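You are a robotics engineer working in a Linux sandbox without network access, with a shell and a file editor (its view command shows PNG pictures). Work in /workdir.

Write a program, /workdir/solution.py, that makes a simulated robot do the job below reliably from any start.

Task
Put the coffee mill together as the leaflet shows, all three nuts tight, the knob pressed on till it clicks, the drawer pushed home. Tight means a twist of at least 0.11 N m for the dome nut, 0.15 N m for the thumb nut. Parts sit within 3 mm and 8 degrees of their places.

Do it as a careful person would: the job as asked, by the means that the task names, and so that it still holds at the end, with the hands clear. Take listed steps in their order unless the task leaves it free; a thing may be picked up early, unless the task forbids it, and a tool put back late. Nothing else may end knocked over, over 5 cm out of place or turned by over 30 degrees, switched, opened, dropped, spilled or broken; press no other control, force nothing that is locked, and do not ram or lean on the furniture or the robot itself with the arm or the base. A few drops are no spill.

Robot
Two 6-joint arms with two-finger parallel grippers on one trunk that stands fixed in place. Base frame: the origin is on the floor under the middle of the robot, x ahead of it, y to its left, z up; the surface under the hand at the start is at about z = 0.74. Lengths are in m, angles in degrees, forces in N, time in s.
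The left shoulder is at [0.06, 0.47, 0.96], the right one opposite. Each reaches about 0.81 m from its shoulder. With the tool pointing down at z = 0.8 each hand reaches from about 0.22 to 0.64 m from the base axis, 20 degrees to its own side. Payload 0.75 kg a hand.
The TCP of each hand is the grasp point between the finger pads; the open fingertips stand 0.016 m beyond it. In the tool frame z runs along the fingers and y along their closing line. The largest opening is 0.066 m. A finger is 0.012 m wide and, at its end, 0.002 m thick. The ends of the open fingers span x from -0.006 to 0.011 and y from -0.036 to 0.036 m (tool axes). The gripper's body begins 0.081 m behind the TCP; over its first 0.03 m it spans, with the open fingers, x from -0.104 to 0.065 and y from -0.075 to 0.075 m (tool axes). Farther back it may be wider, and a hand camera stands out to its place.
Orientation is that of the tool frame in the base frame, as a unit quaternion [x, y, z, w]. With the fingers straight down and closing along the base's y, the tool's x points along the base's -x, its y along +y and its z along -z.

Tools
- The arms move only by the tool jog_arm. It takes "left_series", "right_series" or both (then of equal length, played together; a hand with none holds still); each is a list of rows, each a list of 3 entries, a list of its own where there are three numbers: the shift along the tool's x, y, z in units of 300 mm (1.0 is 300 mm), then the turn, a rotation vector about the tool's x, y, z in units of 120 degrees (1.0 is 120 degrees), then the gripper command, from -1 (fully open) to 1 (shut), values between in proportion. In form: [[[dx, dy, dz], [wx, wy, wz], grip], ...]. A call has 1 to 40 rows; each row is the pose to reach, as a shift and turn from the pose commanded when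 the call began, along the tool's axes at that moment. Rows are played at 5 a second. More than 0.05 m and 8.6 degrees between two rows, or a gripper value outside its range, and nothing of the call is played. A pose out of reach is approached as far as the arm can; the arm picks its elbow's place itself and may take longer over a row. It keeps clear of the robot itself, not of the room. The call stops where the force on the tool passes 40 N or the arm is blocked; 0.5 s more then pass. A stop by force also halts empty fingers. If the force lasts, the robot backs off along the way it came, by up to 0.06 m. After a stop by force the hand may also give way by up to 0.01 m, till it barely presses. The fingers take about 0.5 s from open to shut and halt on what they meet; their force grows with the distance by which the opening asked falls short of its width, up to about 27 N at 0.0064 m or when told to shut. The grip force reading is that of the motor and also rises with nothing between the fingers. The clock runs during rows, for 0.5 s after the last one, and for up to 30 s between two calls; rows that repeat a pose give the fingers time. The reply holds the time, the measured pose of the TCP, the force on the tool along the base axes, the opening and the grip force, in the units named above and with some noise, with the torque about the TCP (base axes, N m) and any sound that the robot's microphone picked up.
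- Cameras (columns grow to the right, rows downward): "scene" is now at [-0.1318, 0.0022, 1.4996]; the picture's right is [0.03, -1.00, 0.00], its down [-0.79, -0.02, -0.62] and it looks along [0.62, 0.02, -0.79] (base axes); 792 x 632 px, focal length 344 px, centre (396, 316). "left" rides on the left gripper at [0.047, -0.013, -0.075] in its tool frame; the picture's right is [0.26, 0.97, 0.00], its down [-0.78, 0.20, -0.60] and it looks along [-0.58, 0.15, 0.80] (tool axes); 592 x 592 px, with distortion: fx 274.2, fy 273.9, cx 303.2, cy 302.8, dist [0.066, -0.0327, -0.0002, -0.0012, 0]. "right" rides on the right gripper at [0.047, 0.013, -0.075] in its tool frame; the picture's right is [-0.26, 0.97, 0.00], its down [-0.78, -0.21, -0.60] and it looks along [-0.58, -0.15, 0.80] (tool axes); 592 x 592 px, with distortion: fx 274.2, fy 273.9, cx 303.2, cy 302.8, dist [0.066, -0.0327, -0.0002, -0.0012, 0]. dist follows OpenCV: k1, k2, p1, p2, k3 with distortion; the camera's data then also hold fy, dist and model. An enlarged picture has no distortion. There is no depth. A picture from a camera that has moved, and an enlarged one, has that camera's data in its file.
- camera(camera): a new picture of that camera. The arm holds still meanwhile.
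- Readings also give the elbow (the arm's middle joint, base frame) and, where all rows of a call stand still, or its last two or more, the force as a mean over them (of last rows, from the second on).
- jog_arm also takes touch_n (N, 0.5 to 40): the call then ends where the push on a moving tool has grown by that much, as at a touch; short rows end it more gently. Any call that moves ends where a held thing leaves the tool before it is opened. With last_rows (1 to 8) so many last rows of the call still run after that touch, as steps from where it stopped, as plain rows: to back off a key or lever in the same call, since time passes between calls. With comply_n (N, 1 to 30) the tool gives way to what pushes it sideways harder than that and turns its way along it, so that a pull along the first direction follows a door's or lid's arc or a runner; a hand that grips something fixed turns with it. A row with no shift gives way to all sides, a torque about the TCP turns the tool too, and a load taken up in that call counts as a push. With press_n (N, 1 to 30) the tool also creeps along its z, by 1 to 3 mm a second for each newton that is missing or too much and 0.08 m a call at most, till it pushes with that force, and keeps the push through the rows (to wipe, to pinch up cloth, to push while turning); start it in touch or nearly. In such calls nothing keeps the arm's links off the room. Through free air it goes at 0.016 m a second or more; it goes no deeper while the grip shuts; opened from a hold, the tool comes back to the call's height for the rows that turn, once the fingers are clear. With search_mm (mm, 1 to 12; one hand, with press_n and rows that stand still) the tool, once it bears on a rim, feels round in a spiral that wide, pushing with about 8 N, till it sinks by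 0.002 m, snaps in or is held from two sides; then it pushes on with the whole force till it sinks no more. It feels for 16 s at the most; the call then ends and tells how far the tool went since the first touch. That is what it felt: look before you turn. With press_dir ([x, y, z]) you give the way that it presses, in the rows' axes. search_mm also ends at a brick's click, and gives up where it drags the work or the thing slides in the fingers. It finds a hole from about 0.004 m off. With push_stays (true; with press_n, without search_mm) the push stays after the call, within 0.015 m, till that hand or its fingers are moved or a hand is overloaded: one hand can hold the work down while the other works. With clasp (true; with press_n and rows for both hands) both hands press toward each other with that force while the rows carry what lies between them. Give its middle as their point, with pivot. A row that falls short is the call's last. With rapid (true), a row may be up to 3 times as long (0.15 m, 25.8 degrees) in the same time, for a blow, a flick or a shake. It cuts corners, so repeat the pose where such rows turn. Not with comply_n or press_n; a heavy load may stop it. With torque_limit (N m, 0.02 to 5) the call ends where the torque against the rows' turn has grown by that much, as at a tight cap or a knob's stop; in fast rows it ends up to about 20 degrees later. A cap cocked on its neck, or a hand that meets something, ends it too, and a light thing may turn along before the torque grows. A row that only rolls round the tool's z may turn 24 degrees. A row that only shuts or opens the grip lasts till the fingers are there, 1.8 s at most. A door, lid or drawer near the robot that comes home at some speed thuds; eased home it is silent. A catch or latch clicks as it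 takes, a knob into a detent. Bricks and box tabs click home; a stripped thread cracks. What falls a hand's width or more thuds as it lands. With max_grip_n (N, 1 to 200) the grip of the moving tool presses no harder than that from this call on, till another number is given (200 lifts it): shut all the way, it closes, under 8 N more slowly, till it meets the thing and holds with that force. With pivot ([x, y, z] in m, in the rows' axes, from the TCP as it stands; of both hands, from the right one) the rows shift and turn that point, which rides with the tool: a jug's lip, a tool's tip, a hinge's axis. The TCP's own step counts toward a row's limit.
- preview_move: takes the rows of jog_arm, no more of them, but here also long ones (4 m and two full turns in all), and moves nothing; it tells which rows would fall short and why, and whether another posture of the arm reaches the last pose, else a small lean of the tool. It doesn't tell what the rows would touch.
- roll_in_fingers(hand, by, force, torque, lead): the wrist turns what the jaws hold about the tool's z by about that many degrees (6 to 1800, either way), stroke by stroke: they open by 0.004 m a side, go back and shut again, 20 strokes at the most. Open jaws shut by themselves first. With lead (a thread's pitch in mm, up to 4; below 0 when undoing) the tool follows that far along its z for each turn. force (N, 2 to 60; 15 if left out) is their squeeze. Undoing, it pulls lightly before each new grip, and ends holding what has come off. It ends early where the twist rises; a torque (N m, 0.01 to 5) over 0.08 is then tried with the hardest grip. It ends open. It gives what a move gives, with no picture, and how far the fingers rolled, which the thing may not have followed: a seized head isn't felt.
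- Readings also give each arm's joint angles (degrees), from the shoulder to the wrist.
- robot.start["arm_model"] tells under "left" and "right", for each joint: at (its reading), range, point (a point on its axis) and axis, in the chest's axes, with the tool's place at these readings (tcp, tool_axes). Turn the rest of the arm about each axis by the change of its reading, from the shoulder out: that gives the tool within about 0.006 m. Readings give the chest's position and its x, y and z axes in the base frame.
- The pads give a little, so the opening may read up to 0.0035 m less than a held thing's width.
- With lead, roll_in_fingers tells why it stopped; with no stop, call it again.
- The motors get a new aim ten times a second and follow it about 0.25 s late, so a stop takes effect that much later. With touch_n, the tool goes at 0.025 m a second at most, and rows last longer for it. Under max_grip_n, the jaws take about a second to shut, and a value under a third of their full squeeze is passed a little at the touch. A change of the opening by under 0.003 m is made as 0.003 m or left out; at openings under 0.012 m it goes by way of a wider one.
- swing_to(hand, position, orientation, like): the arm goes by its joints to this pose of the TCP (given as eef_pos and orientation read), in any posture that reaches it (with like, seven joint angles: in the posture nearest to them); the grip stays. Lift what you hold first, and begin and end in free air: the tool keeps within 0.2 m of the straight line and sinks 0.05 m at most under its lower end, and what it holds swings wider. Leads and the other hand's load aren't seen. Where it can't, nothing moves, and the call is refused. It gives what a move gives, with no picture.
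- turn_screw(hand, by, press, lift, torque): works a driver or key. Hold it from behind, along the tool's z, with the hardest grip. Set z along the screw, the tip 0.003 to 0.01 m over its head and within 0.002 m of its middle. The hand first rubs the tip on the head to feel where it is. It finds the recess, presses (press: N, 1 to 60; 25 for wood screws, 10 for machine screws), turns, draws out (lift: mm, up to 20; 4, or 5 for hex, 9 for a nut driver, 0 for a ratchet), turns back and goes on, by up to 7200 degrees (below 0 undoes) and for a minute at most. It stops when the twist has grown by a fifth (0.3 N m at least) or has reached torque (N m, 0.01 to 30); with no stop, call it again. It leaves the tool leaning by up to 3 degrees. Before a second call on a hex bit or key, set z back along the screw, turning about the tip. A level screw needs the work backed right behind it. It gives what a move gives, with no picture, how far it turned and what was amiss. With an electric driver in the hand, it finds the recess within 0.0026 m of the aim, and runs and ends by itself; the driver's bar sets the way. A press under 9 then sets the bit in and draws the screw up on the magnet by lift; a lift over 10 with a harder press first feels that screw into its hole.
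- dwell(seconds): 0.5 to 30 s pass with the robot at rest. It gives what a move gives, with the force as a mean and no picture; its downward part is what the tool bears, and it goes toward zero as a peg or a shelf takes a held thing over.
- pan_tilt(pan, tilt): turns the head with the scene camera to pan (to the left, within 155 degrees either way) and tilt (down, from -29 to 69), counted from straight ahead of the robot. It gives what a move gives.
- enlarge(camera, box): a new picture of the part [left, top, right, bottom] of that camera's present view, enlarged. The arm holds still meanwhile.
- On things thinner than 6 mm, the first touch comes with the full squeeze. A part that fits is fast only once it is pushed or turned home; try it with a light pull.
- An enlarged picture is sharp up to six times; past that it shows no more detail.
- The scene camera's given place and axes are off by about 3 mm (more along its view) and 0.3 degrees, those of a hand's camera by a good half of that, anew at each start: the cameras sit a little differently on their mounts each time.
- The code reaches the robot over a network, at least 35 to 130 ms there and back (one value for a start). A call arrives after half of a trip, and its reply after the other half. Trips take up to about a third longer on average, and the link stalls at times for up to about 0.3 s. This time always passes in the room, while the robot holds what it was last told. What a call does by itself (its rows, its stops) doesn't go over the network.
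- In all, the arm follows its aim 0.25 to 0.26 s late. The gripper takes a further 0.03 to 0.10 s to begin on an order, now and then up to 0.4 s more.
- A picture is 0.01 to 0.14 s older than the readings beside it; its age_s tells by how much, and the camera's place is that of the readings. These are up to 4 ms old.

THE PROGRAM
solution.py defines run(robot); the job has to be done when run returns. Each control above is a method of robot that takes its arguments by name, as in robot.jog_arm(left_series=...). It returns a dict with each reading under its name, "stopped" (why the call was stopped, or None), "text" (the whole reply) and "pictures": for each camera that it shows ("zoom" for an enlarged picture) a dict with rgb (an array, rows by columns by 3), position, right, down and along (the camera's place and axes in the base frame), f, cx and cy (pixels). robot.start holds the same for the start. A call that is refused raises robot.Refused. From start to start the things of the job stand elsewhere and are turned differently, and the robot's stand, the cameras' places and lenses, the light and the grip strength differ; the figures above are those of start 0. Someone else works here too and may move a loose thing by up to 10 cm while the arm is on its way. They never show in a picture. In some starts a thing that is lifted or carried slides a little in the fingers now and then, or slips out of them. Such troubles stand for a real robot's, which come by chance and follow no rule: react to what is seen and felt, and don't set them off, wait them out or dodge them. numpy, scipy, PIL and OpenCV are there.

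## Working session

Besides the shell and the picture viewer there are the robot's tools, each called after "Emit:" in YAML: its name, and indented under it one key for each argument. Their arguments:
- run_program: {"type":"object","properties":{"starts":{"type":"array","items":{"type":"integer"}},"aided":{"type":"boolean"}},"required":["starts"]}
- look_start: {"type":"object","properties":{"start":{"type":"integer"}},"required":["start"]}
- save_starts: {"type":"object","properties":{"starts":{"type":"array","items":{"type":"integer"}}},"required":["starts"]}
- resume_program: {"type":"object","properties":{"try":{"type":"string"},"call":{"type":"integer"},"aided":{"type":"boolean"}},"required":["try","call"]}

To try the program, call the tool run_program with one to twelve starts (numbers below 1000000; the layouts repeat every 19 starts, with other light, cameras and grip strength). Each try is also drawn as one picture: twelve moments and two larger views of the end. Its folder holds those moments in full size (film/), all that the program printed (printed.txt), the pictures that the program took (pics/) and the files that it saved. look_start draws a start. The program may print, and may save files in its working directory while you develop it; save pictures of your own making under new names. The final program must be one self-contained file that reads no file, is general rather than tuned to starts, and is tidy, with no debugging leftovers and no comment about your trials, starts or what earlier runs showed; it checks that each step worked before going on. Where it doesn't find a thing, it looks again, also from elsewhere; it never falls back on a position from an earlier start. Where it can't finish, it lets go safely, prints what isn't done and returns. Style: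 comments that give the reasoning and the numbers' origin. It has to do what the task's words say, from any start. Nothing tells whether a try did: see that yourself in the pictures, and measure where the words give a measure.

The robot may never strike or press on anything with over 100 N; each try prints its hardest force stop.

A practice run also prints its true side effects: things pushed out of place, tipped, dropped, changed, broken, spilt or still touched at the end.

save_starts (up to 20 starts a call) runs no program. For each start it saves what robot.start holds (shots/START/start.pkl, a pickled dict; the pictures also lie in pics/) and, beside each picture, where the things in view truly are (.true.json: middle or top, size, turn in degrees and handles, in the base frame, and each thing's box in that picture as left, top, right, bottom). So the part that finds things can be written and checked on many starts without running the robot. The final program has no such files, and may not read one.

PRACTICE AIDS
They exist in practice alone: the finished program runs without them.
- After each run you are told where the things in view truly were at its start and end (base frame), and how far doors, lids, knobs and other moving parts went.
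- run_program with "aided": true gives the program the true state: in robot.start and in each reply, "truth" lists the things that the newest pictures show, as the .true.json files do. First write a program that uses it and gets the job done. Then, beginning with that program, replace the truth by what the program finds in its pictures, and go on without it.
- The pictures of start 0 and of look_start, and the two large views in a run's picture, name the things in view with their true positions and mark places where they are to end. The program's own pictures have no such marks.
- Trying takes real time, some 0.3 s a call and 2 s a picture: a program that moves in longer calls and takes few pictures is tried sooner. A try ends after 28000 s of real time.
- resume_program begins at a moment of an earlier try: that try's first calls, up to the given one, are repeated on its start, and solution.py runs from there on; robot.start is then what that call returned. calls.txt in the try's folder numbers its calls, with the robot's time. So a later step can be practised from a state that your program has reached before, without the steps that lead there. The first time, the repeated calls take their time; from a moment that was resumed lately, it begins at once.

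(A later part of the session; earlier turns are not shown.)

```bash
cd /workdir; cat src/h_hands.py
```

```text
# ---------------------------------------------------------------- picking and putting

HOVER = 0.045  # a descent this long lets the arm settle on its line, and the camera sees past the part
# Where a thing is to go: to any of the goals, by a descent from height. The hand also has to be free
# with the thing moved as in "also", and of the pieces in "shun". grips and arms narrow the choice.
Target = namedtuple("Target", "goals height also grips arms shun", defaults=(HOVER, (), None, None, ()))
Plan = namedtuple("Plan", "arm grip goal cost")


class Hands:
    """Chooses how to hold a thing, picks it up and puts it down."""

    def __init__(self, bench, survey):
        self.bench, self.survey = bench, survey

    @staticmethod
    def effort(arm, tools, height):
        """Strain at the tool poses and above them, and a charge for tilting the hand."""
        strain = np.maximum(arm.strain(tools), arm.strain(shift(z=height) @ tools))
        lowest = (tools[..., 2, :3] @ HAND.corners.T).min(-1) + tools[..., 2, 3]
        return np.where(lowest > TABLE, strain + ((np.pi - lean_of(tools)) / (40 * DEG)) ** 2, np.inf)

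    def room(self, arm, tool, width, height, obstacles, least=1.5 * MM):
        """The wider of two openings with which the hand can come down on a tool pose, else None."""
        for spare in (16 * MM, 8 * MM)[width == CASE.grips[0].width:]:
            gap = min(width + spare, arm.OPEN)
            rooms = (self.bench.clearance(arm, arm.links.inverse(shift(z=z) @ tool), gap, obstacles, 0.01)
                     for z in np.r_[0, 0.008, np.arange(0.02, height, 0.02), height])
            if all(table > least - MM and rest > least for table, rest in rooms):
                return gap
        return None

    def plan(self, thing, start, target, limit=np.inf, alone=False):
        """The easiest way to take a thing from start to a target in one grip, or None. With start None
        the thing is held already. With alone, the other things do not count."""
        kind, goals, arms = thing.kind, np.array(target.goals), target.arms or self.bench.arms
        options = target.grips or kind.grips_at(start)
        tools, moves = np.array([grip.tool for grip in options]), [np.eye(4), *target.also]
        costs = np.array([np.mean([self.effort(arm, goals[:, None] @ move @ tools, target.height) for move in moves], 0)
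                          + (0 if start is None else self.effort(arm, start @ tools, HOVER)) for arm in arms])
        others, known = [] if alone else self.bench.obstacles(thing, *self.bench.arms), {}

        def free(arm, place, grip, height, shun=()):
            tool = place @ grip.tool
            key = (arm, *tool.round(4).flat)
            if key not in known:
                itself = [] if start is None else [(kind.shape, place)]
                known[key] = self.room(arm, tool, grip.width, height, [*others, *itself, *shun]) is not None
            return known[key]

        for index in np.argsort(costs, axis=None)[:np.count_nonzero(costs < limit)]:
            a, n, g = np.unravel_index(index, costs.shape)
            arm, grip = arms[a], options[g]
            if (start is None or free(arm, start, grip, HOVER)) and all(
                    free(arm, goals[n] @ move, grip, target.height, target.shun) for move in moves):
                return Plan(arm, grip, goals[n], costs[a, n, g])
        return None

    # -------- taking and letting go

    def close_look(self, arm, thing, shifts):
        """Measure a loose thing in this arm's own frame."""
        if thing.kind is CASE:
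            doubt, picture = Doubt(thing, shifts * 0.8, (0.6, 0.6, 1.5)), self.bench.snap(arm)
        else:
            margin = np.array(list(product((-1, 1), (-1, 1), (0,)))) * 2 * shifts * MM
            picture = self.bench.snap(arm, (thing.corners[:, None] + margin).reshape(-1, 3))
            turning = thing.kind.period or not upright(thing.pose)
            doubt = Doubt(thing, (shifts, shifts, 1.5), (0.5, 0.5, shifts if turning else 0), thing.corners.mean(0))
        before = thing.local
        if self.bench.measure([picture], [doubt])[thing] < 0.5:
            thing.local = before
            self.survey.refuted.append((thing.kind, before))
            raise Trouble(f"the {thing.kind.name} is not where it was seen")

    def pick(self, thing, plan):
        """Close the jaws on a thing. It is looked at again on the way down, as it may have been moved."""
        arm, grip = plan.arm, plan.grip
        arm.opening = arm.OPEN
        for _ in range(3):
            aimed = thing.pose @ grip.tool
            self.bench.travel(arm, shift(z=HOVER) @ aimed)
            self.close_look(arm, thing, 5)
            change = offset(aimed, thing.pose @ grip.tool)
            if norm(change[:2]) < 8 * MM and norm(change[3:]) < 10 * DEG:
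                break
        arm.reach(thing.pose @ grip.tool)
        opening = self.room(arm, thing.pose @ grip.tool, grip.width, HOVER, self.bench.obstacles(), least=-2 * MM)
        if opening is None:
            raise Trouble(f"there is no room for the fingers round the {thing.kind.name}")
        arm.opening = opening
        arm.creep(shift(z=18 * MM) @ thing.pose @ grip.tool, fine=0, pace=4 * MM)
        self.close_look(arm, thing, 2)
        tool = thing.pose @ grip.tool
        if arm.creep(tool, fine=np.inf, pace=3 * MM) > 3 * MM:
            raise Trouble(f"the fingers met something above the {thing.kind.name}")
        print('pick', thing.kind.name, arm.side, 'miss', ((inv(tool) @ arm.pose)[:3, 3] / MM).round(1), (rotvec(inv(tool) @ arm.pose) / DEG).round(1))  # dev
        arm.set_opening(0.0)
        print('gap', arm.gap, grip.width)  # dev
        # The pads give, so the opening reads up to 3.5 mm less than the width.
        if not -5 * MM < arm.gap - grip.width < 2.5 * MM:
            raise Trouble(f"the jaws missed the {thing.kind.name}")
        thing.attach(arm)
        if thing.kind is not CASE:
            # The jaws have drawn the part into their middle.
            thing.local = shift(y=-carry(thing.local @ grip.tool, PAD)[1]) @ thing.local

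    def lift(self, thing, plan):
        self.pick(thing, plan)
        self.bench.retreat(plan.arm, HOVER)
        if not self.see_held(thing):
            raise Trouble(f"the {thing.kind.name} has slipped in the fingers")

    @staticmethod
    def held_doubt(thing, scale=1.0):
        """A held thing can slide along the pads and swing about the closing line."""
        return Doubt(thing, np.array([2, 0.5, 2]) * scale, np.array([1.5, 4, 4 if thing.kind.period else 1]) * scale, PAD)

    def see_held(self, thing):
        """Measure how a thing sits in the fingers. Tells whether it could be made out."""
        arm, before = thing.parent, thing.local
        if arm.gap < 3 * MM:
            raise Trouble(f"the {thing.kind.name} has slipped out of the fingers")
        picture, tries = self.bench.snap(arm, thing.corners), []
        for scale in (1, 3):
            thing.local = before
            tries.append((self.bench.measure([picture], [self.held_doubt(thing, scale)])[thing], thing.local))
            if tries[-1][0] > 0.7:
                break
        support, local = max(tries, key=lambda fit: fit[0])
        thing.local = local if support > 0.4 else before
        return support > 0.4

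    def let_go(self, arm, *but):
        """Open as wide as there is room for, because the arm swings by 4 mm as it starts upward."""
        others = self.bench.obstacles(*but)
        arm.set_opening(arm.gap + next((spare for spare in (24 * MM, 16 * MM) if self.bench.clearance(
            arm, arm.posture, arm.gap + spare, others, 0.01)[1] > 3 * MM), 10 * MM))
        self.bench.retreat(arm, HOVER)
        arm.opening = arm.OPEN

    def release(self, thing, parent=None):
        arm = thing.parent
        arm.hold()
        thing.attach(parent)
        self.let_go(arm, thing)

    # -------- moving things about the table

    def free_spots(self, thing, rest, keep_out=()):
        """For each free place on the table, the poses that a thing can have there in that rest.
        Places near to it, to the mill and to the robot come first."""
        shape = thing.kind.shape
        rest = shift(*-carry(rest, shape.middle)[:2], TABLE) @ rest
        turned = np.array(twins(np.eye(4), 0)) @ rest
        outlines = np.array([carry(spot, shape.skin[::3])[:, :2] for spot in turned])
        others = self.bench.obstacles(thing) + list(keep_out)
        taken = KDTree(np.vstack([carry(at, other.skin)[:, :2] for other, at in others]))
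        ends = thing.pose[:2, 3], self.bench.the(CASE).pose[:2, 3]
        places = product(np.arange(0.26, 0.6, 0.03), np.arange(-0.45, 0.46, 0.03))
        for x, y in sorted(places, key=lambda p: norm(p - ends[0]) + norm(p - ends[1]) + 2 * abs(p[0] - 0.33)):
            free = self.survey.on_table(outlines + (x, y), 0.025).all(1)
            free &= np.isinf(taken.query(outlines + (x, y), distance_upper_bound=0.03)[0]).all(1)
            spots = list(shift(x, y) @ turned[free])
            if spots and gap_between([(shape, spots[0])], others, 0.02) >= 0.02:
                yield spots

    @staticmethod
    def rest_of(thing):
        return min(thing.kind.rests, key=lambda rest: abs(lean_of(rest) - lean_of(thing.pose)))

    def set_down(self, thing, goal):
        """Lower a held thing till the table bears it, and let go."""
        arm = thing.parent
        self.bench.travel(arm, shift(z=HOVER) @ goal @ inv(thing.local))
        self.see_held(thing)
        left = arm.creep(shift(z=-3 * MM) @ goal @ inv(thing.local), thing.local[:3, 3], fine=10 * MM, pace=2.5 * MM)
        print('down', left / MM)  # dev
        self.release(thing)
        thing.local = goal

    def set_aside(self, thing, keep_out=(), shun=()):
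        """Take a loose or held thing to a free spot, off the pieces in keep_out, where the hand has
        room even with the pieces in shun."""
        arm = thing.parent
        for limit in (6, np.inf):
            if arm is None:
                for spots in self.free_spots(thing, self.rest_of(thing), keep_out):
                    plan = self.plan(thing, thing.pose, Target(spots, shun=shun), limit)
                    if plan is not None:
                        self.lift(thing, plan)
                        return self.set_down(thing, plan.goal)
            else:
                for rest in thing.kind.rests:
                    for spots in self.free_spots(thing, rest):
                        # If it has slid, the fingertips may touch the table a little before it does.
                        spots = shift(z=4 * MM) @ np.array(spots)
                        plan = self.plan(thing, None, Target(spots, grips=[Grip(inv(thing.local), arm.gap)], arms=[arm]), limit)
                        if plan is not None:
                            return self.set_down(thing, plan.goal)
        raise Trouble(f"there is no free spot for the {thing.kind.name}")

    def fetch(self, thing, target):
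        """Lift a thing with a grip that suits the target. While there is none, it is first set down
        where another grip or the other hand can take it."""
        if thing.local is None:
            raise Trouble(f"the {thing.kind.name} is not to be seen")
        for _ in range(4):
            plan = self.plan(thing, thing.pose, target)
            # Setting down and picking up again is reckoned as an effort of 2.
            step = self.relay(thing, target, plan.cost - 2 if plan else np.inf) if plan is None or plan.cost > 4.5 else None
            if step is None and plan is None:
                break
            if step is None:
                print('plan', thing.kind.name, plan.arm.side, round(plan.cost, 2), 'tilt', round(180 - lean_of(thing.pose @ plan.grip.tool) / DEG), round(180 - lean_of(plan.grip.tool) / DEG))  # dev
                self.lift(thing, plan)
                return plan
            print('relay', thing.kind.name, step.arm.side, step.goal[:3, 3] / MM, round(lean_of(step.goal) / DEG), round(step.cost, 1))  # dev
            self.lift(thing, step)
            self.set_down(thing, step.goal)
        raise Trouble(f"no hand can take the {thing.kind.name} to its place")

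    def estimator(self, thing, target):
        """A function that tells for many poses at once the least effort between each and the target.
        Whether the hand has room is checked at the target only."""
        plans = [self.plan(thing, None, target._replace(grips=[grip], arms=[arm]), 10)
                 for arm, grip in product(self.bench.arms, target.grips)]
        return lambda poses: np.min([np.full(len(poses), np.inf)] + [
            plan.cost + self.effort(plan.arm, poses @ plan.grip.tool, HOVER) for plan in plans if plan], 0)

    def relay(self, thing, target, limit):
        """A plan to the spot by way of which the target is reached with the least effort, if that is under
        limit. Where there is no such spot, the thing is taken to where it is easy to handle."""
        kind, choices = thing.kind, []
        if lean_of(thing.pose) > 150 * DEG:
            # A thing on its head is tipped onto its side, about the line that suits a hand best.
            thing.local = min(twins(thing.pose, kind.period), key=lambda p: min(
                self.effort(arm, p @ spin(y=40 * DEG), HOVER) for arm in self.bench.arms))
        there = self.estimator(thing, Target([thing.pose], grips=kind.grips_at(thing.pose)))
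        for rest in kind.rests[:2 - upright(thing.pose)]:
            spots = np.array(sum(self.free_spots(thing, rest), []))
            onward = self.estimator(thing, target._replace(grips=target.grips or kind.grips_at(rest)))(spots)
            handy = np.linalg.norm(np.abs(spots[:, :2, 3]) - (0.35, 0.25), axis=1)
            choices += zip(there(spots), onward, handy, spots)
        best = None
        for first, second, _, spot in sorted(choices, key=lambda choice: choice[0] + choice[1])[:600:3]:
            if first + second >= limit:
                break
            plan = self.plan(thing, thing.pose, Target([spot]), limit - second)
            onward = plan and self.plan(thing, spot, target, limit - plan.cost)
            if onward:
                best, limit = plan, plan.cost + onward.cost - 0.5
        if limit == np.inf:
            spots = [choice[3] for choice in sorted(choices, key=lambda choice: choice[0] + 30 * choice[2])[:100]]
            return self.plan(thing, thing.pose, Target(spots))
        return best
```

```bash
cd /workdir; cat src/j_mill.py
```

```text
# ---------------------------------------------------------------- fitting the parts

SHAFT_TIP, BRIDGE = 0.112, 0.029  # above the cone burr's foot; the hopper's bridge above its foot


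class Seat:
    """Where a part sits on its parent, and the way there in mm above that place: where it first meets
    something (entry), from where on the fit is close (snug), from where it may be let go (slack), and
    where it then comes to rest. It fits after each turn by period, or any way round."""

    def __init__(self, parent, place, entry, snug, slack, rest=0, period=0):
        self.parent, self.local, self.period = parent, shift(*np.array(place) * MM), period * DEG
        self.entry, self.snug, self.slack, self.rest = np.array([entry, snug, slack, rest]) * MM

    def pose(self, height=0.0):
        return self.parent.pose @ self.local @ shift(z=height)

    def nearest(self, goal, p):
        """The twin of goal that is least turned from p."""
        yaw = yaw_of(inv(goal) @ p)
        return goal @ spin(z=yaw - wrap(yaw, self.period) if self.period else yaw)

    def height(self, thing):
        """How far a part is above the seat; infinite if it is beside it or askew."""
        local = inv(self.pose()) @ thing.pose
        print('height', thing.kind.name, local[:3, 3] / MM, round(lean_of(local) / DEG, 1), round(wrap(yaw_of(local), self.period or 1e-6) / DEG))  # dev
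        return local[2, 3] if norm(local[:2, 3]) < 3 * MM and lean_of(local) < 12 * DEG else np.inf

    def assume(self, thing, height):
        """Take a part to be that far above the seat."""
        thing.parent, thing.local = self.parent, inv(self.parent.pose) @ self.nearest(self.pose(height), thing.pose)


class Mill:
    """Puts parts into their seats."""

    def __init__(self, hands):
        self.hands, self.bench = hands, hands.bench
        self.case, self.cone, self.crank = case, cone, crank = [self.bench.the(kind) for kind in (CASE, CONE, CRANK)]
        self.seats = {CONE: [Seat(case, (0, 0, 60), 12, 12, 6)],
                      RING: [Seat(case, (0, 0, 72), 100, 8, 4, period=90)],
                      HOPPER: [Seat(case, (0, 0, 80), 63, 13, 6, period=180)],
                      THUMB_NUT: [Seat(case, (x, 0, 84), 9, 9, 8, 6) for x in (-70, 70)],
                      BUSH: [Seat(case, (0, 0, 109), 63, 9, 5)],
                      SPRING: [Seat(cone, (0, 0, 67), 45, 36, 10, 2)],
                      COLLAR: [Seat(cone, (0, 0, 83), 29, 20, 8)],
                      CRANK: [Seat(cone, (0, 0, 92), 20, 11, 6, period=90)],
                      DOME_NUT: [Seat(cone, (0, 0, 102), 10, 10, 9, 7)],
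                      KNOB: [Seat(crank, (72, 0, 10), 15, 15, 10, 2)]}

    # -------- measuring

    def doubts(self, *more):
        doubts = [Doubt(self.case, 2.5, (0.5, 0.5, 0.8), carry(self.case.pose, [0, 0, 0.09]))]
        cranked = self.crank.parent is self.cone
        if self.cone.parent is self.case:
            # The shaft has play in its bearing; it leans less once the bush holds it.
            lean = 0.5 if self.bench.the(BUSH).parent is self.case else 1.5
            doubts.append(Doubt(self.cone, (0.1, 0.1, 0.3), (lean, lean, 4 * cranked)))
        if cranked:
            doubts.append(Doubt(self.crank, 0.3, (0.7, 0.7, 0)))
        return list({doubt.thing: doubt for doubt in doubts + list(more)}.values())

    def see(self, arm, points, *doubts):
        """Measure the mill in a whole picture and one enlarged round the points. It counts only if the
        case is in it. Tells what share of each thing's edges was found."""
        before = {thing: thing.local for thing in self.bench.things}
        found = self.bench.measure([self.bench.snap(arm), self.bench.snap(arm, points)], self.doubts(*doubts))
        if found[self.case] < 0.45:
            for thing, local in before.items():
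                thing.local = local
            raise Trouble("the case is not where it was seen")
        return found

    def line_up(self, thing, target):
        """Measure a held part and the mill in the same pictures, so that the arm's errors drop out."""
        near = carry(target, list(product((-0.015, 0.015), repeat=3)))
        for _ in range(2):
            before = thing.local
            if self.see(thing.parent, np.vstack([thing.corners, near]), self.hands.held_doubt(thing))[thing] > 0.5:
                return
            thing.local = before
            if not self.hands.see_held(thing):
                raise Trouble(f"the {thing.kind.name} has slipped in the fingers")

    def views(self, point, arm=None):
        """Yields an arm whose camera is on a point: the given one as it stands, then each from above."""
        seen = arm is not None
        if seen:
            yield arm
        for arm in sorted(self.bench.arms, key=lambda arm: norm(arm.links.shoulder - point)):
            tool = self.bench.viewpoint(arm, point, 0.07, tilt=10 * DEG)
            if tool is not None:
                self.bench.travel(arm, tool)
                seen = True
                yield arm
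        if not seen:
            raise Trouble("no hand gets a view of the mill")

    def sits(self, thing, seat, arm=None):
        """Whether a part has come to rest in its seat. One that sticks on the way counts as loose again."""
        height = np.clip((inv(seat.pose()) @ thing.pose)[2, 3], 0, seat.slack)
        for arm in self.views(carry(seat.pose(), thing.kind.shape.middle * UP), arm):
            seat.assume(thing, (height + min(height, seat.rest)) / 2)
            doubt = Doubt(thing, (0.5, 0.5, 2), (1.5, 1.5, 3 if seat.period else 0))
            support = self.see(arm, thing.corners, doubt)[thing]
            self.compare(thing)  # dev
            if support > 0.5:
                if seat.height(thing) < seat.rest + 3 * MM:
                    return True
                thing.attach(None)
                return False
        thing.parent = thing.local = None
        raise Trouble(f"the {thing.kind.name} is not to be seen in its place")

    # -------- fitting

    def lower(self, thing, seat, goal, **options):
        return thing.parent.creep(seat.nearest(goal, thing.pose) @ inv(thing.local), thing.local[:3, 3], **options)

    def thread(self, thing, seat):
        """Line a held part up and lower it into its seat."""
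        self.line_up(thing, seat.pose(seat.entry))
        gate = seat.pose(seat.entry)
        if seat.entry > seat.snug:
            # First the bore goes over the shaft's tip, wherever that leans.
            gate = pose(gate, carry(self.cone.pose, [0, 0, SHAFT_TIP - BRIDGE * (thing.kind is HOPPER)]))
        if thing.kind in (RING, HOPPER):
            # These have room round the shaft, and are lined up again above the close fit.
            self.lower(thing, seat, gate, fine=8 * MM, pace=4 * MM)
            if self.lower(thing, seat, seat.pose(seat.snug + 0.028), fine=0, pace=6 * MM) > 5 * MM:
                return
            self.line_up(thing, seat.pose(seat.snug))
            gate = seat.pose(seat.snug)
        self.lower(thing, seat, shift(z=MM) @ gate, exact=0.7 * MM)
        print('gate', offset(thing.pose, gate)[:3] / MM)  # dev
        # Once it is guided, the part decides where the hand goes.
        left = self.lower(thing, seat, seat.pose(seat.rest - MM), fine=np.inf, pace=np.clip(seat.entry / 10, 2 * MM, 4 * MM), gain=0.15)
        print('left', round(left / MM, 1), thing.parent.force)  # dev

    def offer(self, thing, seat):
        """Fetch a part and bring it into its seat, as far as it goes without force. Tells the arm."""
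        def height():
            self.line_up(thing, seat.pose())
            return seat.height(thing)

        above = seat.entry + LEAD_IN
        plan = self.hands.fetch(thing, Target(twins(seat.pose(), seat.period), above))
        arm = plan.arm
        self.bench.travel(arm, shift(z=above) @ plan.goal @ inv(thing.local))
        for attempt in range(5):
            self.thread(thing, seat)
            left = height()
            if seat.slack < left < np.inf and (attempt % 2 or thing is not self.crank and left < seat.snug + 3 * MM):
                arm.press(-UP, 8, search_mm=3)
                left = height()
            if left < seat.slack:
                return arm
            arm.hold()
            arm.rise(above + 0.01 - (inv(seat.pose()) @ thing.pose)[2, 3])
            if thing is self.crank and left < seat.snug + 2 * MM:
                # It rode on the square. Its hole has 15 degrees of play, so three turns cover all.
                self.cone.local = self.cone.local @ spin(z=30 * DEG)
        raise Trouble(f"the {thing.kind.name} does not go into its place")

    def put_in(self, thing, seat):
        if thing.parent is seat.parent and self.sits(thing, seat):
            return
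        for _ in range(3):
            if thing is self.crank and thing.local is not None:
                self.see_square()
            arm = self.offer(thing, seat)
            self.hands.release(thing, seat.parent)
            if self.sits(thing, seat, arm):
                return
        raise Trouble(f"the {thing.kind.name} sticks above its place")

    def add(self, kind):
        self.put_in(self.bench.the(kind), self.seats[kind][0])

    def see_square(self):
        """Find out how the square on the shaft is turned."""
        arm = next(self.views(carry(self.cone.pose, [0, 0, 0.098])))
        self.see(arm, carry(self.cone.pose, SQUARE.corners * [4, 4, 1]))
        picture = self.bench.snap(arm, carry(self.cone.pose, SQUARE.corners))
        turns = [spin(z=angle * DEG) for angle in range(-45, 45, 3)]
        evidence = self.bench.evidence(picture, SQUARE, [self.cone.pose @ turn for turn in turns], self.cone)
        self.cone.local = self.cone.local @ turns[evidence.argmax()]
        self.compare(self.cone)  # dev

    def see_crank(self, views):
        """Find out how far the shaft has turned with the crank on it; the shaft leans toward the crank.
        A finger may hide the crank, so views are added till one direction stands out."""
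        turns, evidence = np.array([spin(z=angle * DEG) for angle in range(0, 360, 3)]), 0
        for arm in views:
            places = self.case.pose @ turns @ self.cone.local @ self.crank.local
            evidence = evidence + self.bench.evidence(self.bench.snap(arm), CRANK.shape, places, self.crank)
            rivals = np.roll(evidence, -evidence.argmax())[7:-6]
            print('crank seen', evidence.argmax() * 3, round(evidence.max()), round(rivals.max()))  # dev
            if evidence.max() > max(rivals.max(), 0) + 25:
                break
        self.cone.local = turns[evidence.argmax()] @ self.cone.local
        return arm

    def find_crank(self, arm=None):
        """The same from above, for when the crank may have swung."""
        return self.see_crank(self.views(carry(self.cone.pose, [0, 0, SHAFT_TIP + 0.02]), arm))

    # -------- the knob

    def press_knob(self):
        """Put the knob on the crank's pin and press it till it clicks. The shut fingertips press on its
        top: in the jaws it would be held askew and bind."""
        def clicked():
            return any(sound in arm.heard for arm in self.bench.arms for sound in ("snap", "click"))

        knob, seat, arm = self.bench.the(KNOB), self.seats[KNOB][0], None
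        if knob.parent is self.crank:
            arm = self.find_crank()
        else:
            for each in self.bench.arms:
                each.heard = ""
            self.put_in(knob, seat)
        for _ in range(3):
            if clicked():
                break
            plan = self.hands.plan(knob, None, Target([knob.pose], grips=KNOB_PRESSES))
            if plan is None:
                raise Trouble("no hand can press on the knob")
            arm, tool = plan.arm, plan.grip.tool
            self.bench.travel(arm, shift(z=HOVER) @ plan.goal @ tool)
            if self.see(arm, knob.corners, Doubt(knob, (0.5, 0.5, 2), (1, 1, 0)))[knob] < 0.5:
                raise Trouble("the knob is not where it was seen")
            arm.opening = 0.0
            arm.creep(knob.pose @ tool, TIPS, fine=10 * MM, pace=3 * MM)
            # Push fits take up to 30 N.
            for force in (15, 22, 30):
                if not clicked():
                    arm.press(-UP, force)
                    print('pressed', force, (inv(seat.pose()) @ arm.pose)[:3, 3] / MM, clicked())  # dev
            self.bench.retreat(arm, HOVER)
            arm.set_opening(arm.OPEN)
            arm = self.find_crank(arm)
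        if not self.sits(knob, seat, arm):
            raise Trouble("the knob is not on its pin")
        if not clicked():
            print("The knob has borne 30 N, but no click was heard.")

    # -------- the drawer

    def drawer_at(self, distance, height=0.0):
        """The drawer's pose that far out from home."""
        return self.case.pose @ DRAWER_HOME @ shift(y=-distance, z=height)

    def drawer_out(self):
        local = inv(self.drawer_at(0)) @ self.bench.the(DRAWER).pose
        print('drawer', local[:3, 3] / MM, rotvec(local) / DEG)  # dev
        return -local[1, 3]

    def drawer_entering(self, depth, aside=0, height=0, yaw=0, dip=0):
        """The drawer's pose with its far end that deep in the opening, aside of its middle and above
        its floor (mm), and turned and dipped about that end (degrees)."""
        end = self.drawer_at(-depth * MM, height * MM) @ standing(aside * MM, 0, 0, yaw * DEG)
        return end @ spin(x=-dip * DEG) @ shift(y=-DRAWER_DEPTH)

    def back_out(self, drawer):
        """Draw the held drawer out of the opening, if it is in there, so that it can be lifted."""
        x, y, z = (inv(self.drawer_entering(-10)) @ drawer.pose)[:3, 3]
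        if y > 0 and abs(x) < 0.03 and z < 0.03:
            # It jams if its front hangs low.
            drawer.parent.rise(max(3 * MM - z, 0))
            drawer.parent.line(shift(*-self.case.pose[:3, 1] * (y + 0.012)) @ drawer.parent.pose, 0.05)

    def insert_drawer(self, arm):
        """Hold the drawer by its sides and put it into the opening, till the fingers are near the case.

        It has only 0.7 mm of room on each side. So it comes turned by 6 degrees, which puts one corner 6 mm
        ahead. That corner enters well inside the opening; then the drawer goes sideways to the opening's
        edge, which lines the other corner up. It also comes with its far end dipped by 4 degrees, because
        the hand sinks by up to 5 mm on the way in."""
        def place(depth, aside=0, height=1.0, yaw=0, dip=4):
            return self.drawer_entering(depth, aside * side, height, yaw * side, dip) @ inv(drawer.local)

        def move(tool, way, point=None, **options):
            point = carry(drawer.local, [0, DRAWER_DEPTH, 0]) if point is None else point
            arm.creep(tool, point, self.case.pose[:3, :3] @ unit(way), **options)
            self.drawer_out()  # dev

        def look():
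            self.line_up(drawer, self.drawer_at(0))
            self.compare(drawer)  # dev
            return (DRAWER_DEPTH - self.drawer_out()) / MM

        drawer, run_up, last = self.bench.the(DRAWER), DRAWER_RUN_UP / MM, (DRAWER_DEPTH - DRAWER_LEFT) / MM
        start = shift(y=-last * MM - DRAWER_RUN_UP, z=DRAWER_RUN_UP)
        self.hands.fetch(drawer, Target([self.drawer_entering(last)], also=[start], grips=DRAWER_GRIPS, arms=[arm]))
        # With this corner ahead, straightening the drawer takes back some of the tilt that the swing gives the hand.
        side = -np.sign(carry(inv(self.case.pose), arm.links.shoulder)[0] * drawer_slant(arm, self.case.pose))
        print('slant', drawer_slant(arm, self.case.pose), side)  # dev
        for _ in range(3):
            self.bench.travel(arm, place(-run_up, -2.5, run_up - 5, 6))
            look()
            # The leading corner comes down on the ledge before the opening, where the camera sees both.
            move(place(-6.5, -2.5, 1.5, 6), (0, 1, -1), exact=MM)
            look()
            move(place(0, -2.5, 1, 6), (0, 1, 0), swing=True)
            move(place(0.5, 1.3, 1, 6), (side, 0, 0), pace=1.5 * MM, swing=True)
            move(place(17, 1, 1, 3), (0, 1, 0), pace=3 * MM, gain=0.4, swing=True)
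            arm.hold()
            # Now the opening guides the far end and the drawer swings in the pads, so it is the pads that are
            # steered; from here the drawer is measured 2 mm too high. One that is stuck pushes the case
            # along, so its depth is looked at after each stretch.
            before, depth = 3, look()
            while before + 4 < depth < last - 5:
                move(place(min(depth + 14, last), height=3, dip=0), (0, 1, 0), PAD, pace=3 * MM, gain=0.4, swing=True)
                arm.hold()
                before, depth = depth, look()
            if depth > last - 8:
                return self.hands.release(drawer, self.case)
            self.back_out(drawer)
        raise Trouble("the drawer does not go into the opening")

    def push_drawer(self):
        """Put the drawer in and push it home."""
        def look():
            if self.see(arm, drawer.corners, Doubt(drawer, (0.5, 3, 0.7), (1.5, 0.3, 0.7)))[drawer] < 0.45:
                drawer.parent = drawer.local = None
                raise Trouble("the drawer is not in the opening")
            self.compare(drawer)  # dev
            return self.drawer_out()

        drawer = self.bench.the(DRAWER)
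        self.bench.face_case()
        arm = min(self.bench.arms, key=lambda arm: drawer_effort(arm, self.case.pose[None])[0])
        if drawer.parent is not self.case:
            self.insert_drawer(arm)
        # The hand is aimed past home, as its joints give. The case then slides before anything is forced.
        for beyond in (2 * MM, 4 * MM, 6 * MM):
            before = shift(y=-self.drawer_out() - 0.012)
            plan = self.hands.plan(drawer, None, Target([self.drawer_at(0)], 0.01, [before], DRAWER_PUSHES, [arm]))
            if plan is None:
                raise Trouble("no hand can push the drawer")
            tool, ahead = plan.grip.tool, self.case.pose[:3, 1]
            arm.opening = plan.grip.width + 16 * MM
            self.bench.travel(arm, shift(z=HOVER) @ self.drawer_at(0) @ before @ tool)
            arm.creep(self.drawer_at(look() + 0.012) @ tool, fine=0, pace=4 * MM)
            arm.creep(self.drawer_at(-beyond) @ tool, way=ahead, pace=4 * MM, swing=True)
            drawer.local = DRAWER_HOME
            arm.line(shift(*-0.015 * ahead + 0.01 * UP) @ arm.pose, 0.05)
            self.bench.retreat(arm, HOVER)
            if look() < 1.5 * MM:
                return
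        raise Trouble("the drawer does not go home")
```

```bash
cd /workdir; cat src/k_nuts.py src/l_run.py
```

```text
# ---------------------------------------------------------------- the nuts

class NutHand:
    """An upright hand round a nut that sits on its thread. It turns the nut in strokes, from -stroke to
    stroke about its azimuth in the case's frame. The threads are right-handed, with 1 mm of pitch."""

    FAST = 23 * DEG  # the robot's limit for a row that only rolls is 24 degrees
    LIGHT = 4.5 * MM  # this squeeze gives two thirds of the full grip
    # The task asks for 0.11 and 0.15 N m. The reading is up to 0.06 off, and the pads slip at about 0.3.
    TWIST = 0.22
    SEATED = 3.5 * MM  # a nut starts 6 to 7 mm above its seat; seen from above, its height is up to 2.5 mm off

    def __init__(self, mill, nut, seat, arm, azimuth, stroke):
        self.mill, self.nut, self.seat, self.arm, self.azimuth, self.stroke = mill, nut, seat, arm, azimuth, stroke
        self.grip = next(grip for grip in nut.kind.grips if lean_of(grip.tool) > 179 * DEG)
        self.loose = self.grip.width + 7 * MM
        self.trim = np.zeros(3)  # makes up for the arm's sinking while the wrist rocks
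        mill.bench.travel(arm, shift(z=HOVER) @ self.tool())
        self.look()
        arm.opening = self.loose + 3 * MM
        if arm.creep(self.tool(), fine=15 * MM, pace=3 * MM) > 4 * MM:
            raise Trouble(f"the fingers met something above the {nut.kind.name}")

    def tool(self):
        axes = self.mill.case.pose @ spin(z=self.azimuth) @ spin(y=np.pi)
        return pose(axes, carry(self.nut.pose, self.grip.tool[:3, 3]))

    def look(self):
        """Measure how far the nut still is above its seat."""
        self.seat.assume(self.nut, (inv(self.seat.pose()) @ self.nut.pose)[2, 3])
        if self.mill.see(self.arm, self.nut.corners, Doubt(self.nut, (0.3, 0.3, 1), 0))[self.nut] < 0.4:
            raise Trouble(f"the {self.nut.kind.name} is not on its thread")
        self.mill.compare(self.nut)  # dev
        return self.seat.height(self.nut)

    def middle(self):
        """The command that holds the hand round the nut, in the middle of its stroke."""
        return shift(*self.trim) @ self.arm.at_ease(self.arm.reach(self.tool()))

    def sweep(self, first, last, pace, opening):
        middle = self.middle()
        return [(middle @ spin(z=angle), opening) for angle in np.linspace(first, last, int(abs(last - first) / pace) + 2)]

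    def roll(self, angle):
        """Turn the open hand to an angle of its stroke."""
        self.arm.jog(*zip(*self.sweep(yaw_of(inv(self.middle()) @ self.arm.command), angle, self.FAST, self.loose)))
        return self.arm

    def turn(self, span, pace, squeeze, count=1, **options):
        """Strokes through the angle span, at pace a row, with the jaws asked that much narrower than the
        nut. Tells the twist that the nut bore at the end, infinite if that stopped the hand."""
        arm = self.roll(-span / 2)
        self.trim = np.clip(self.trim + 0.6 * arm.miss(self.tool(), ON_AXIS), -6 * MM, 6 * MM)
        print('hand', arm.miss(self.tool(), ON_AXIS) / MM, 'trim', self.trim / MM)  # dev
        idle = arm.twist
        rows = self.sweep(-span / 2, span / 2, pace, self.grip.width - squeeze)
        rows += (self.sweep(span / 2, -span / 2, self.FAST, self.loose) + rows) * (count - 1)
        arm.jog(*zip(*rows[:40]), **options)
        twist = np.inf if "torque" in arm.stopped else 0 if arm.stopped else arm.twist
        print('turn', round(twist, 2), 'idle', round(idle, 2), round(arm.gap / MM, 1), arm.force, round(yaw_of(inv(self.middle()) @ arm.read) / DEG))  # dev
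        arm.set_opening(self.loose)
        return twist

    def run_down(self):
        """Spin the nut down with a light grip, till it resists or gets no lower. Tells its height."""
        height = self.seat.height(self.nut)
        for _ in range(10):
            # Five strokes take it down by about 0.7 mm.
            for _ in range(3):
                resists = self.turn(2 * self.stroke, self.FAST, self.LIGHT, 5, torque_limit=0.12) > 0.13
                if resists:
                    break
                self.nut.local = shift(z=-0.6 * MM) @ self.nut.local
            before, height = height, self.look()
            if resists and height < self.SEATED or before - height < 0.5 * MM and not resists:
                break
        return height

    def tighten(self, span):
        """Run the nut down, then turn it slowly with the full grip till it has twice borne the twist."""
        for _ in range(5):
            if self.run_down() < self.SEATED:
                firm = (self.turn(span, 2.5 * DEG, self.grip.width, torque_limit=self.TWIST) > self.TWIST for _ in range(5))
                if any(firm) and any(firm) and self.look() < self.SEATED:
                    return
        raise Trouble(f"the {self.nut.kind.name} does not get tight")

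    def turn_crank(self, direction, back):
        """Turn the shaft by the dome nut till the crank points that way in the case's frame. It goes
        clockwise, which cannot undo the nut, unless the other way is shorter than back."""
        for _ in range(20):
            self.mill.see_crank(self.roll(angle) for angle in (0, self.stroke, -self.stroke))
            self.look()
            left = (yaw_of(inv(self.mill.case.pose) @ self.mill.crank.pose) - direction + back) % (2 * np.pi) - back
            print('crank left', round(left / DEG))  # dev
            if abs(left) <= 10 * DEG:
                return
            self.turn(np.clip(left, -2 * self.stroke, 2 * self.stroke), 7 * DEG, self.LIGHT)
        raise Trouble("the crank does not turn")

    def leave(self):
        self.arm.hold()
        self.mill.hands.let_go(self.arm, self.nut)


class Nuts:
    """Puts the nuts on and tightens them."""

    # The shaft turns freely, so the other hand holds the crank. Its open jaws come from outside, nearly level
    # so as to pass under the first hand, and reach 18 mm past the crank's pin on both sides.
    HOLDS = grips((0, 0, 0), 28, (0,), (-60, -70, -80), np.array([2, 0, -2]) * MM)
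    # The crank's end hangs 10 mm low till the nut is down. The fingers cover it in both places.
    CRANK_END, APPROACH = np.array([72, 0, 2]) * MM, 0.05

    def __init__(self, mill):
        self.mill, self.bench, self.hands = mill, mill.bench, mill.hands

    def azimuths(self, nut, seat, stroke, azimuths):
        """The ways in which a hand can stand over a nut and make its strokes, as (effort, arm, azimuth)."""
        place = carry(seat.pose(seat.rest), [0, 0, 0.02])
        tools = np.array([[pose(self.mill.case.pose @ spin(z=azimuth + turn) @ spin(y=np.pi), place)
                           for turn in (-stroke, 0, stroke)] for azimuth in azimuths])
        ways = [(effort, arm, azimuth) for arm in self.bench.arms
                for effort, azimuth in zip(self.hands.effort(arm, tools, LEAD_IN).mean(1), azimuths) if effort < np.inf]
        if not ways:
            raise Trouble(f"no hand reaches the {nut.kind.name} upright")
        return sorted(ways, key=lambda way: way[0])

    def thumb_nut(self, number):
        seat = self.mill.seats[THUMB_NUT][number]
        nuts = [nut for nut in self.bench.placed if nut.kind is THUMB_NUT]
        nuts = [nut for nut in nuts if nut.parent is None or norm(offset(nut.pose, seat.pose())[:2]) < 0.02]
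        if not nuts:
            raise Trouble("a thumb nut is not to be seen")
        nut = min(nuts, key=lambda nut: norm(offset(nut.pose, seat.pose())[:2]))
        self.mill.put_in(nut, seat)
        outward = np.pi * (seat.local[0, 3] > 0)
        _, arm, azimuth = self.azimuths(nut, seat, THUMB_STROKE, outward + THUMB_AZIMUTHS)[0]
        hand = NutHand(self.mill, nut, seat, arm, azimuth, THUMB_STROKE)
        # Pads that slip for longer roll the hand off the nut.
        hand.tighten(28 * DEG)
        hand.leave()

    def plan_hold(self, nut, seat):
        """Which hand turns the dome nut at which azimuth, and in which direction and how the other one holds
        the crank. It has to be on the side away from the robot's trunk."""
        case, crank, choices = self.mill.case, self.mill.crank, []
        directions = np.arange(-90, 91, 5) * DEG - yaw_of(case.pose)
        for effort, arm, azimuth in self.azimuths(nut, seat, DOME_STROKE, np.arange(0, 360, 30) * DEG):
            holder = self.bench.other(arm)
            for direction, hold in product(directions, self.HOLDS):
                tool = pose(case.pose @ spin(z=direction), crank.pose[:3, 3]) @ shift(*self.CRANK_END) @ hold.tool
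                tools = np.array([tool, tool @ shift(z=-self.APPROACH)])
                choices.append((effort + holder.strain(tools).mean(), arm, azimuth, direction, hold, tools))
        choices = sorted((choice for choice in choices if choice[0] < np.inf), key=lambda choice: choice[0])
        obstacles = self.bench.obstacles(crank)
        for room, (cost, arm, azimuth, direction, hold, tools) in product((0.015, 0.008, 0.002), choices):
            holder = self.bench.other(arm)
            over = pose(case.pose @ spin(z=azimuth) @ spin(y=np.pi), carry(seat.pose(), [0, 0, 0.018]))
            swept = sum((arm.body(arm.links.inverse(over @ spin(z=turn)), 0.032) for turn in np.linspace(-1, 1, 5) * DOME_STROKE), [])
            if all(min(self.bench.clearance(holder, holder.reach(tool), hold.width, obstacles + swept, room)) >= room for tool in tools):
                print('hold', round(cost, 1), arm.side, round(azimuth / DEG), round(direction / DEG), round(180 - lean_of(hold.tool) / DEG), room)  # dev
                return arm, azimuth, direction, hold
        raise Trouble("no hand can hold the crank")

    def dome_nut(self):
        def holding():
            end = carry(standing(*crank.pose[:3, 3], yaw_of(crank.pose)), self.CRANK_END)
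            return pose(self.mill.case.pose @ spin(z=direction), end) @ hold.tool

        nut, seat, crank = self.bench.the(DOME_NUT), self.mill.seats[DOME_NUT][0], self.mill.crank
        self.bench.face_case()
        if nut.parent is seat.parent:
            self.mill.find_crank()
        self.mill.put_in(nut, seat)
        self.mill.checkpoint('dome_on')  # dev
        arm, azimuth, direction, hold = self.plan_hold(nut, seat)
        hand, holder = NutHand(self.mill, nut, seat, arm, azimuth, DOME_STROKE), self.bench.other(arm)
        hand.turn_crank(direction, 10 * DEG)
        holder.opening = hold.width
        self.bench.travel(holder, holding() @ shift(z=-self.APPROACH), alone=False)
        if self.bench.measure([self.bench.snap(holder)], self.mill.doubts())[crank] < 0.4:
            raise Trouble("the crank is not where it was seen")
        if holder.creep(holding(), way=holding()[:3, 2], fine=20 * MM, pace=4 * MM) > 5 * MM:
            raise Trouble("the fingers met the crank's end")
        holder.hold()
        # The play of the square and of the holding hand takes up half of a stroke.
        hand.tighten(2 * DOME_STROKE)
        self.bench.withdraw(holder)
        self.bench.park(holder)
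        # In the leaflet the crank points along the case's x.
        hand.turn_crank(0, 90 * DEG)
        hand.leave()


# ---------------------------------------------------------------- the job

class Job:
    TRIES = 6  # for each step

    def __init__(self, robot):
        self.bench = Bench(robot)
        self.survey = Survey(self.bench)
        self.hands = Hands(self.bench, self.survey)
        self.spot, self.mill = WorkSpot(self.hands), Mill(self.hands)
        self.nuts = Nuts(self.mill)

    def steps(self):
        """The leaflet's steps in their order. Each checks its own result, and can be begun again."""
        def parts(*kinds):
            return [(f"the {kind.name} put in", partial(self.mill.add, kind)) for kind in kinds]

        return [("the parts found", self.look_round), ("the case set within reach", self.spot.place_case),
                *parts(CONE, RING, HOPPER),
                ("the first thumb nut tight", partial(self.nuts.thumb_nut, 0)),
                ("the second thumb nut tight", partial(self.nuts.thumb_nut, 1)),
                *parts(BUSH, SPRING, COLLAR, CRANK),
                ("the dome nut tight", self.nuts.dome_nut), ("the knob pressed on", self.mill.press_knob),
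                ("the drawer pushed home", self.mill.push_drawer)]

    def look_round(self):
        for arm in self.bench.arms:
            arm.hold()
        self.survey.overview()
        self.bench.calibrate()
        self.survey.look_behind(self.survey.blind_spots())

    def clear_hands(self):
        """Set down what a hand still holds, note what it has lost, and take the hands out of the work."""
        # The hand that leans most may be under the other one.
        for arm in sorted(self.bench.arms, key=lambda arm: lean_of(arm.pose)):
            arm.hold()
            thing = next((thing for thing in self.bench.things if thing.parent is arm), None)
            if thing is None:
                if not self.bench.parked(arm):
                    self.hands.let_go(arm)
            elif thing.kind is CASE:
                self.hands.release(thing)
            elif arm.gap > 3 * MM:
                if thing.kind is DRAWER:
                    self.mill.back_out(thing)
                self.bench.retreat(arm, HOVER)
                self.hands.set_aside(thing)
            else:
                # What slipped out over its seat may have dropped into it.
                seats = [seat for seat in self.mill.seats.get(thing.kind, []) if norm(offset(seat.pose(), thing.pose)[:2]) < 0.01]
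                if seats:
                    seats[0].assume(thing, seats[0].rest)
                else:
                    thing.parent = thing.local = None
                self.hands.let_go(arm)

    def recover(self):
        self.clear_hands()
        self.survey.overview()
        self.survey.look_behind(self.survey.blind_spots())

    def attempt(self, step):
        """Tells whether a step came off."""
        for count in range(self.TRIES):
            try:
                if count:
                    self.recover()
                step()
                return True
            except Exception as trouble:  # whatever went wrong, the hands have to be cleared
                print(f"Trouble: {trouble}.")
                if not isinstance(trouble, Trouble): print('Trouble', traceback.format_exc())  # dev
        return False

    def finish(self):
        self.clear_hands()
        for arm in self.bench.arms:
            self.bench.park(arm)

    def run(self, first=0):
        steps = self.steps()[first:]
        while steps and self.attempt(steps[0][1]):
            self.mill.checkpoint(f's{len(self.steps()) - len(steps) + 1:02d}')  # dev
            steps.pop(0)
        self.attempt(self.finish)
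        print("Not done: " + ", ".join(name for name, _ in steps) + "." if steps else "The mill is put together.")


def run(robot):
    Job(robot).run()
```

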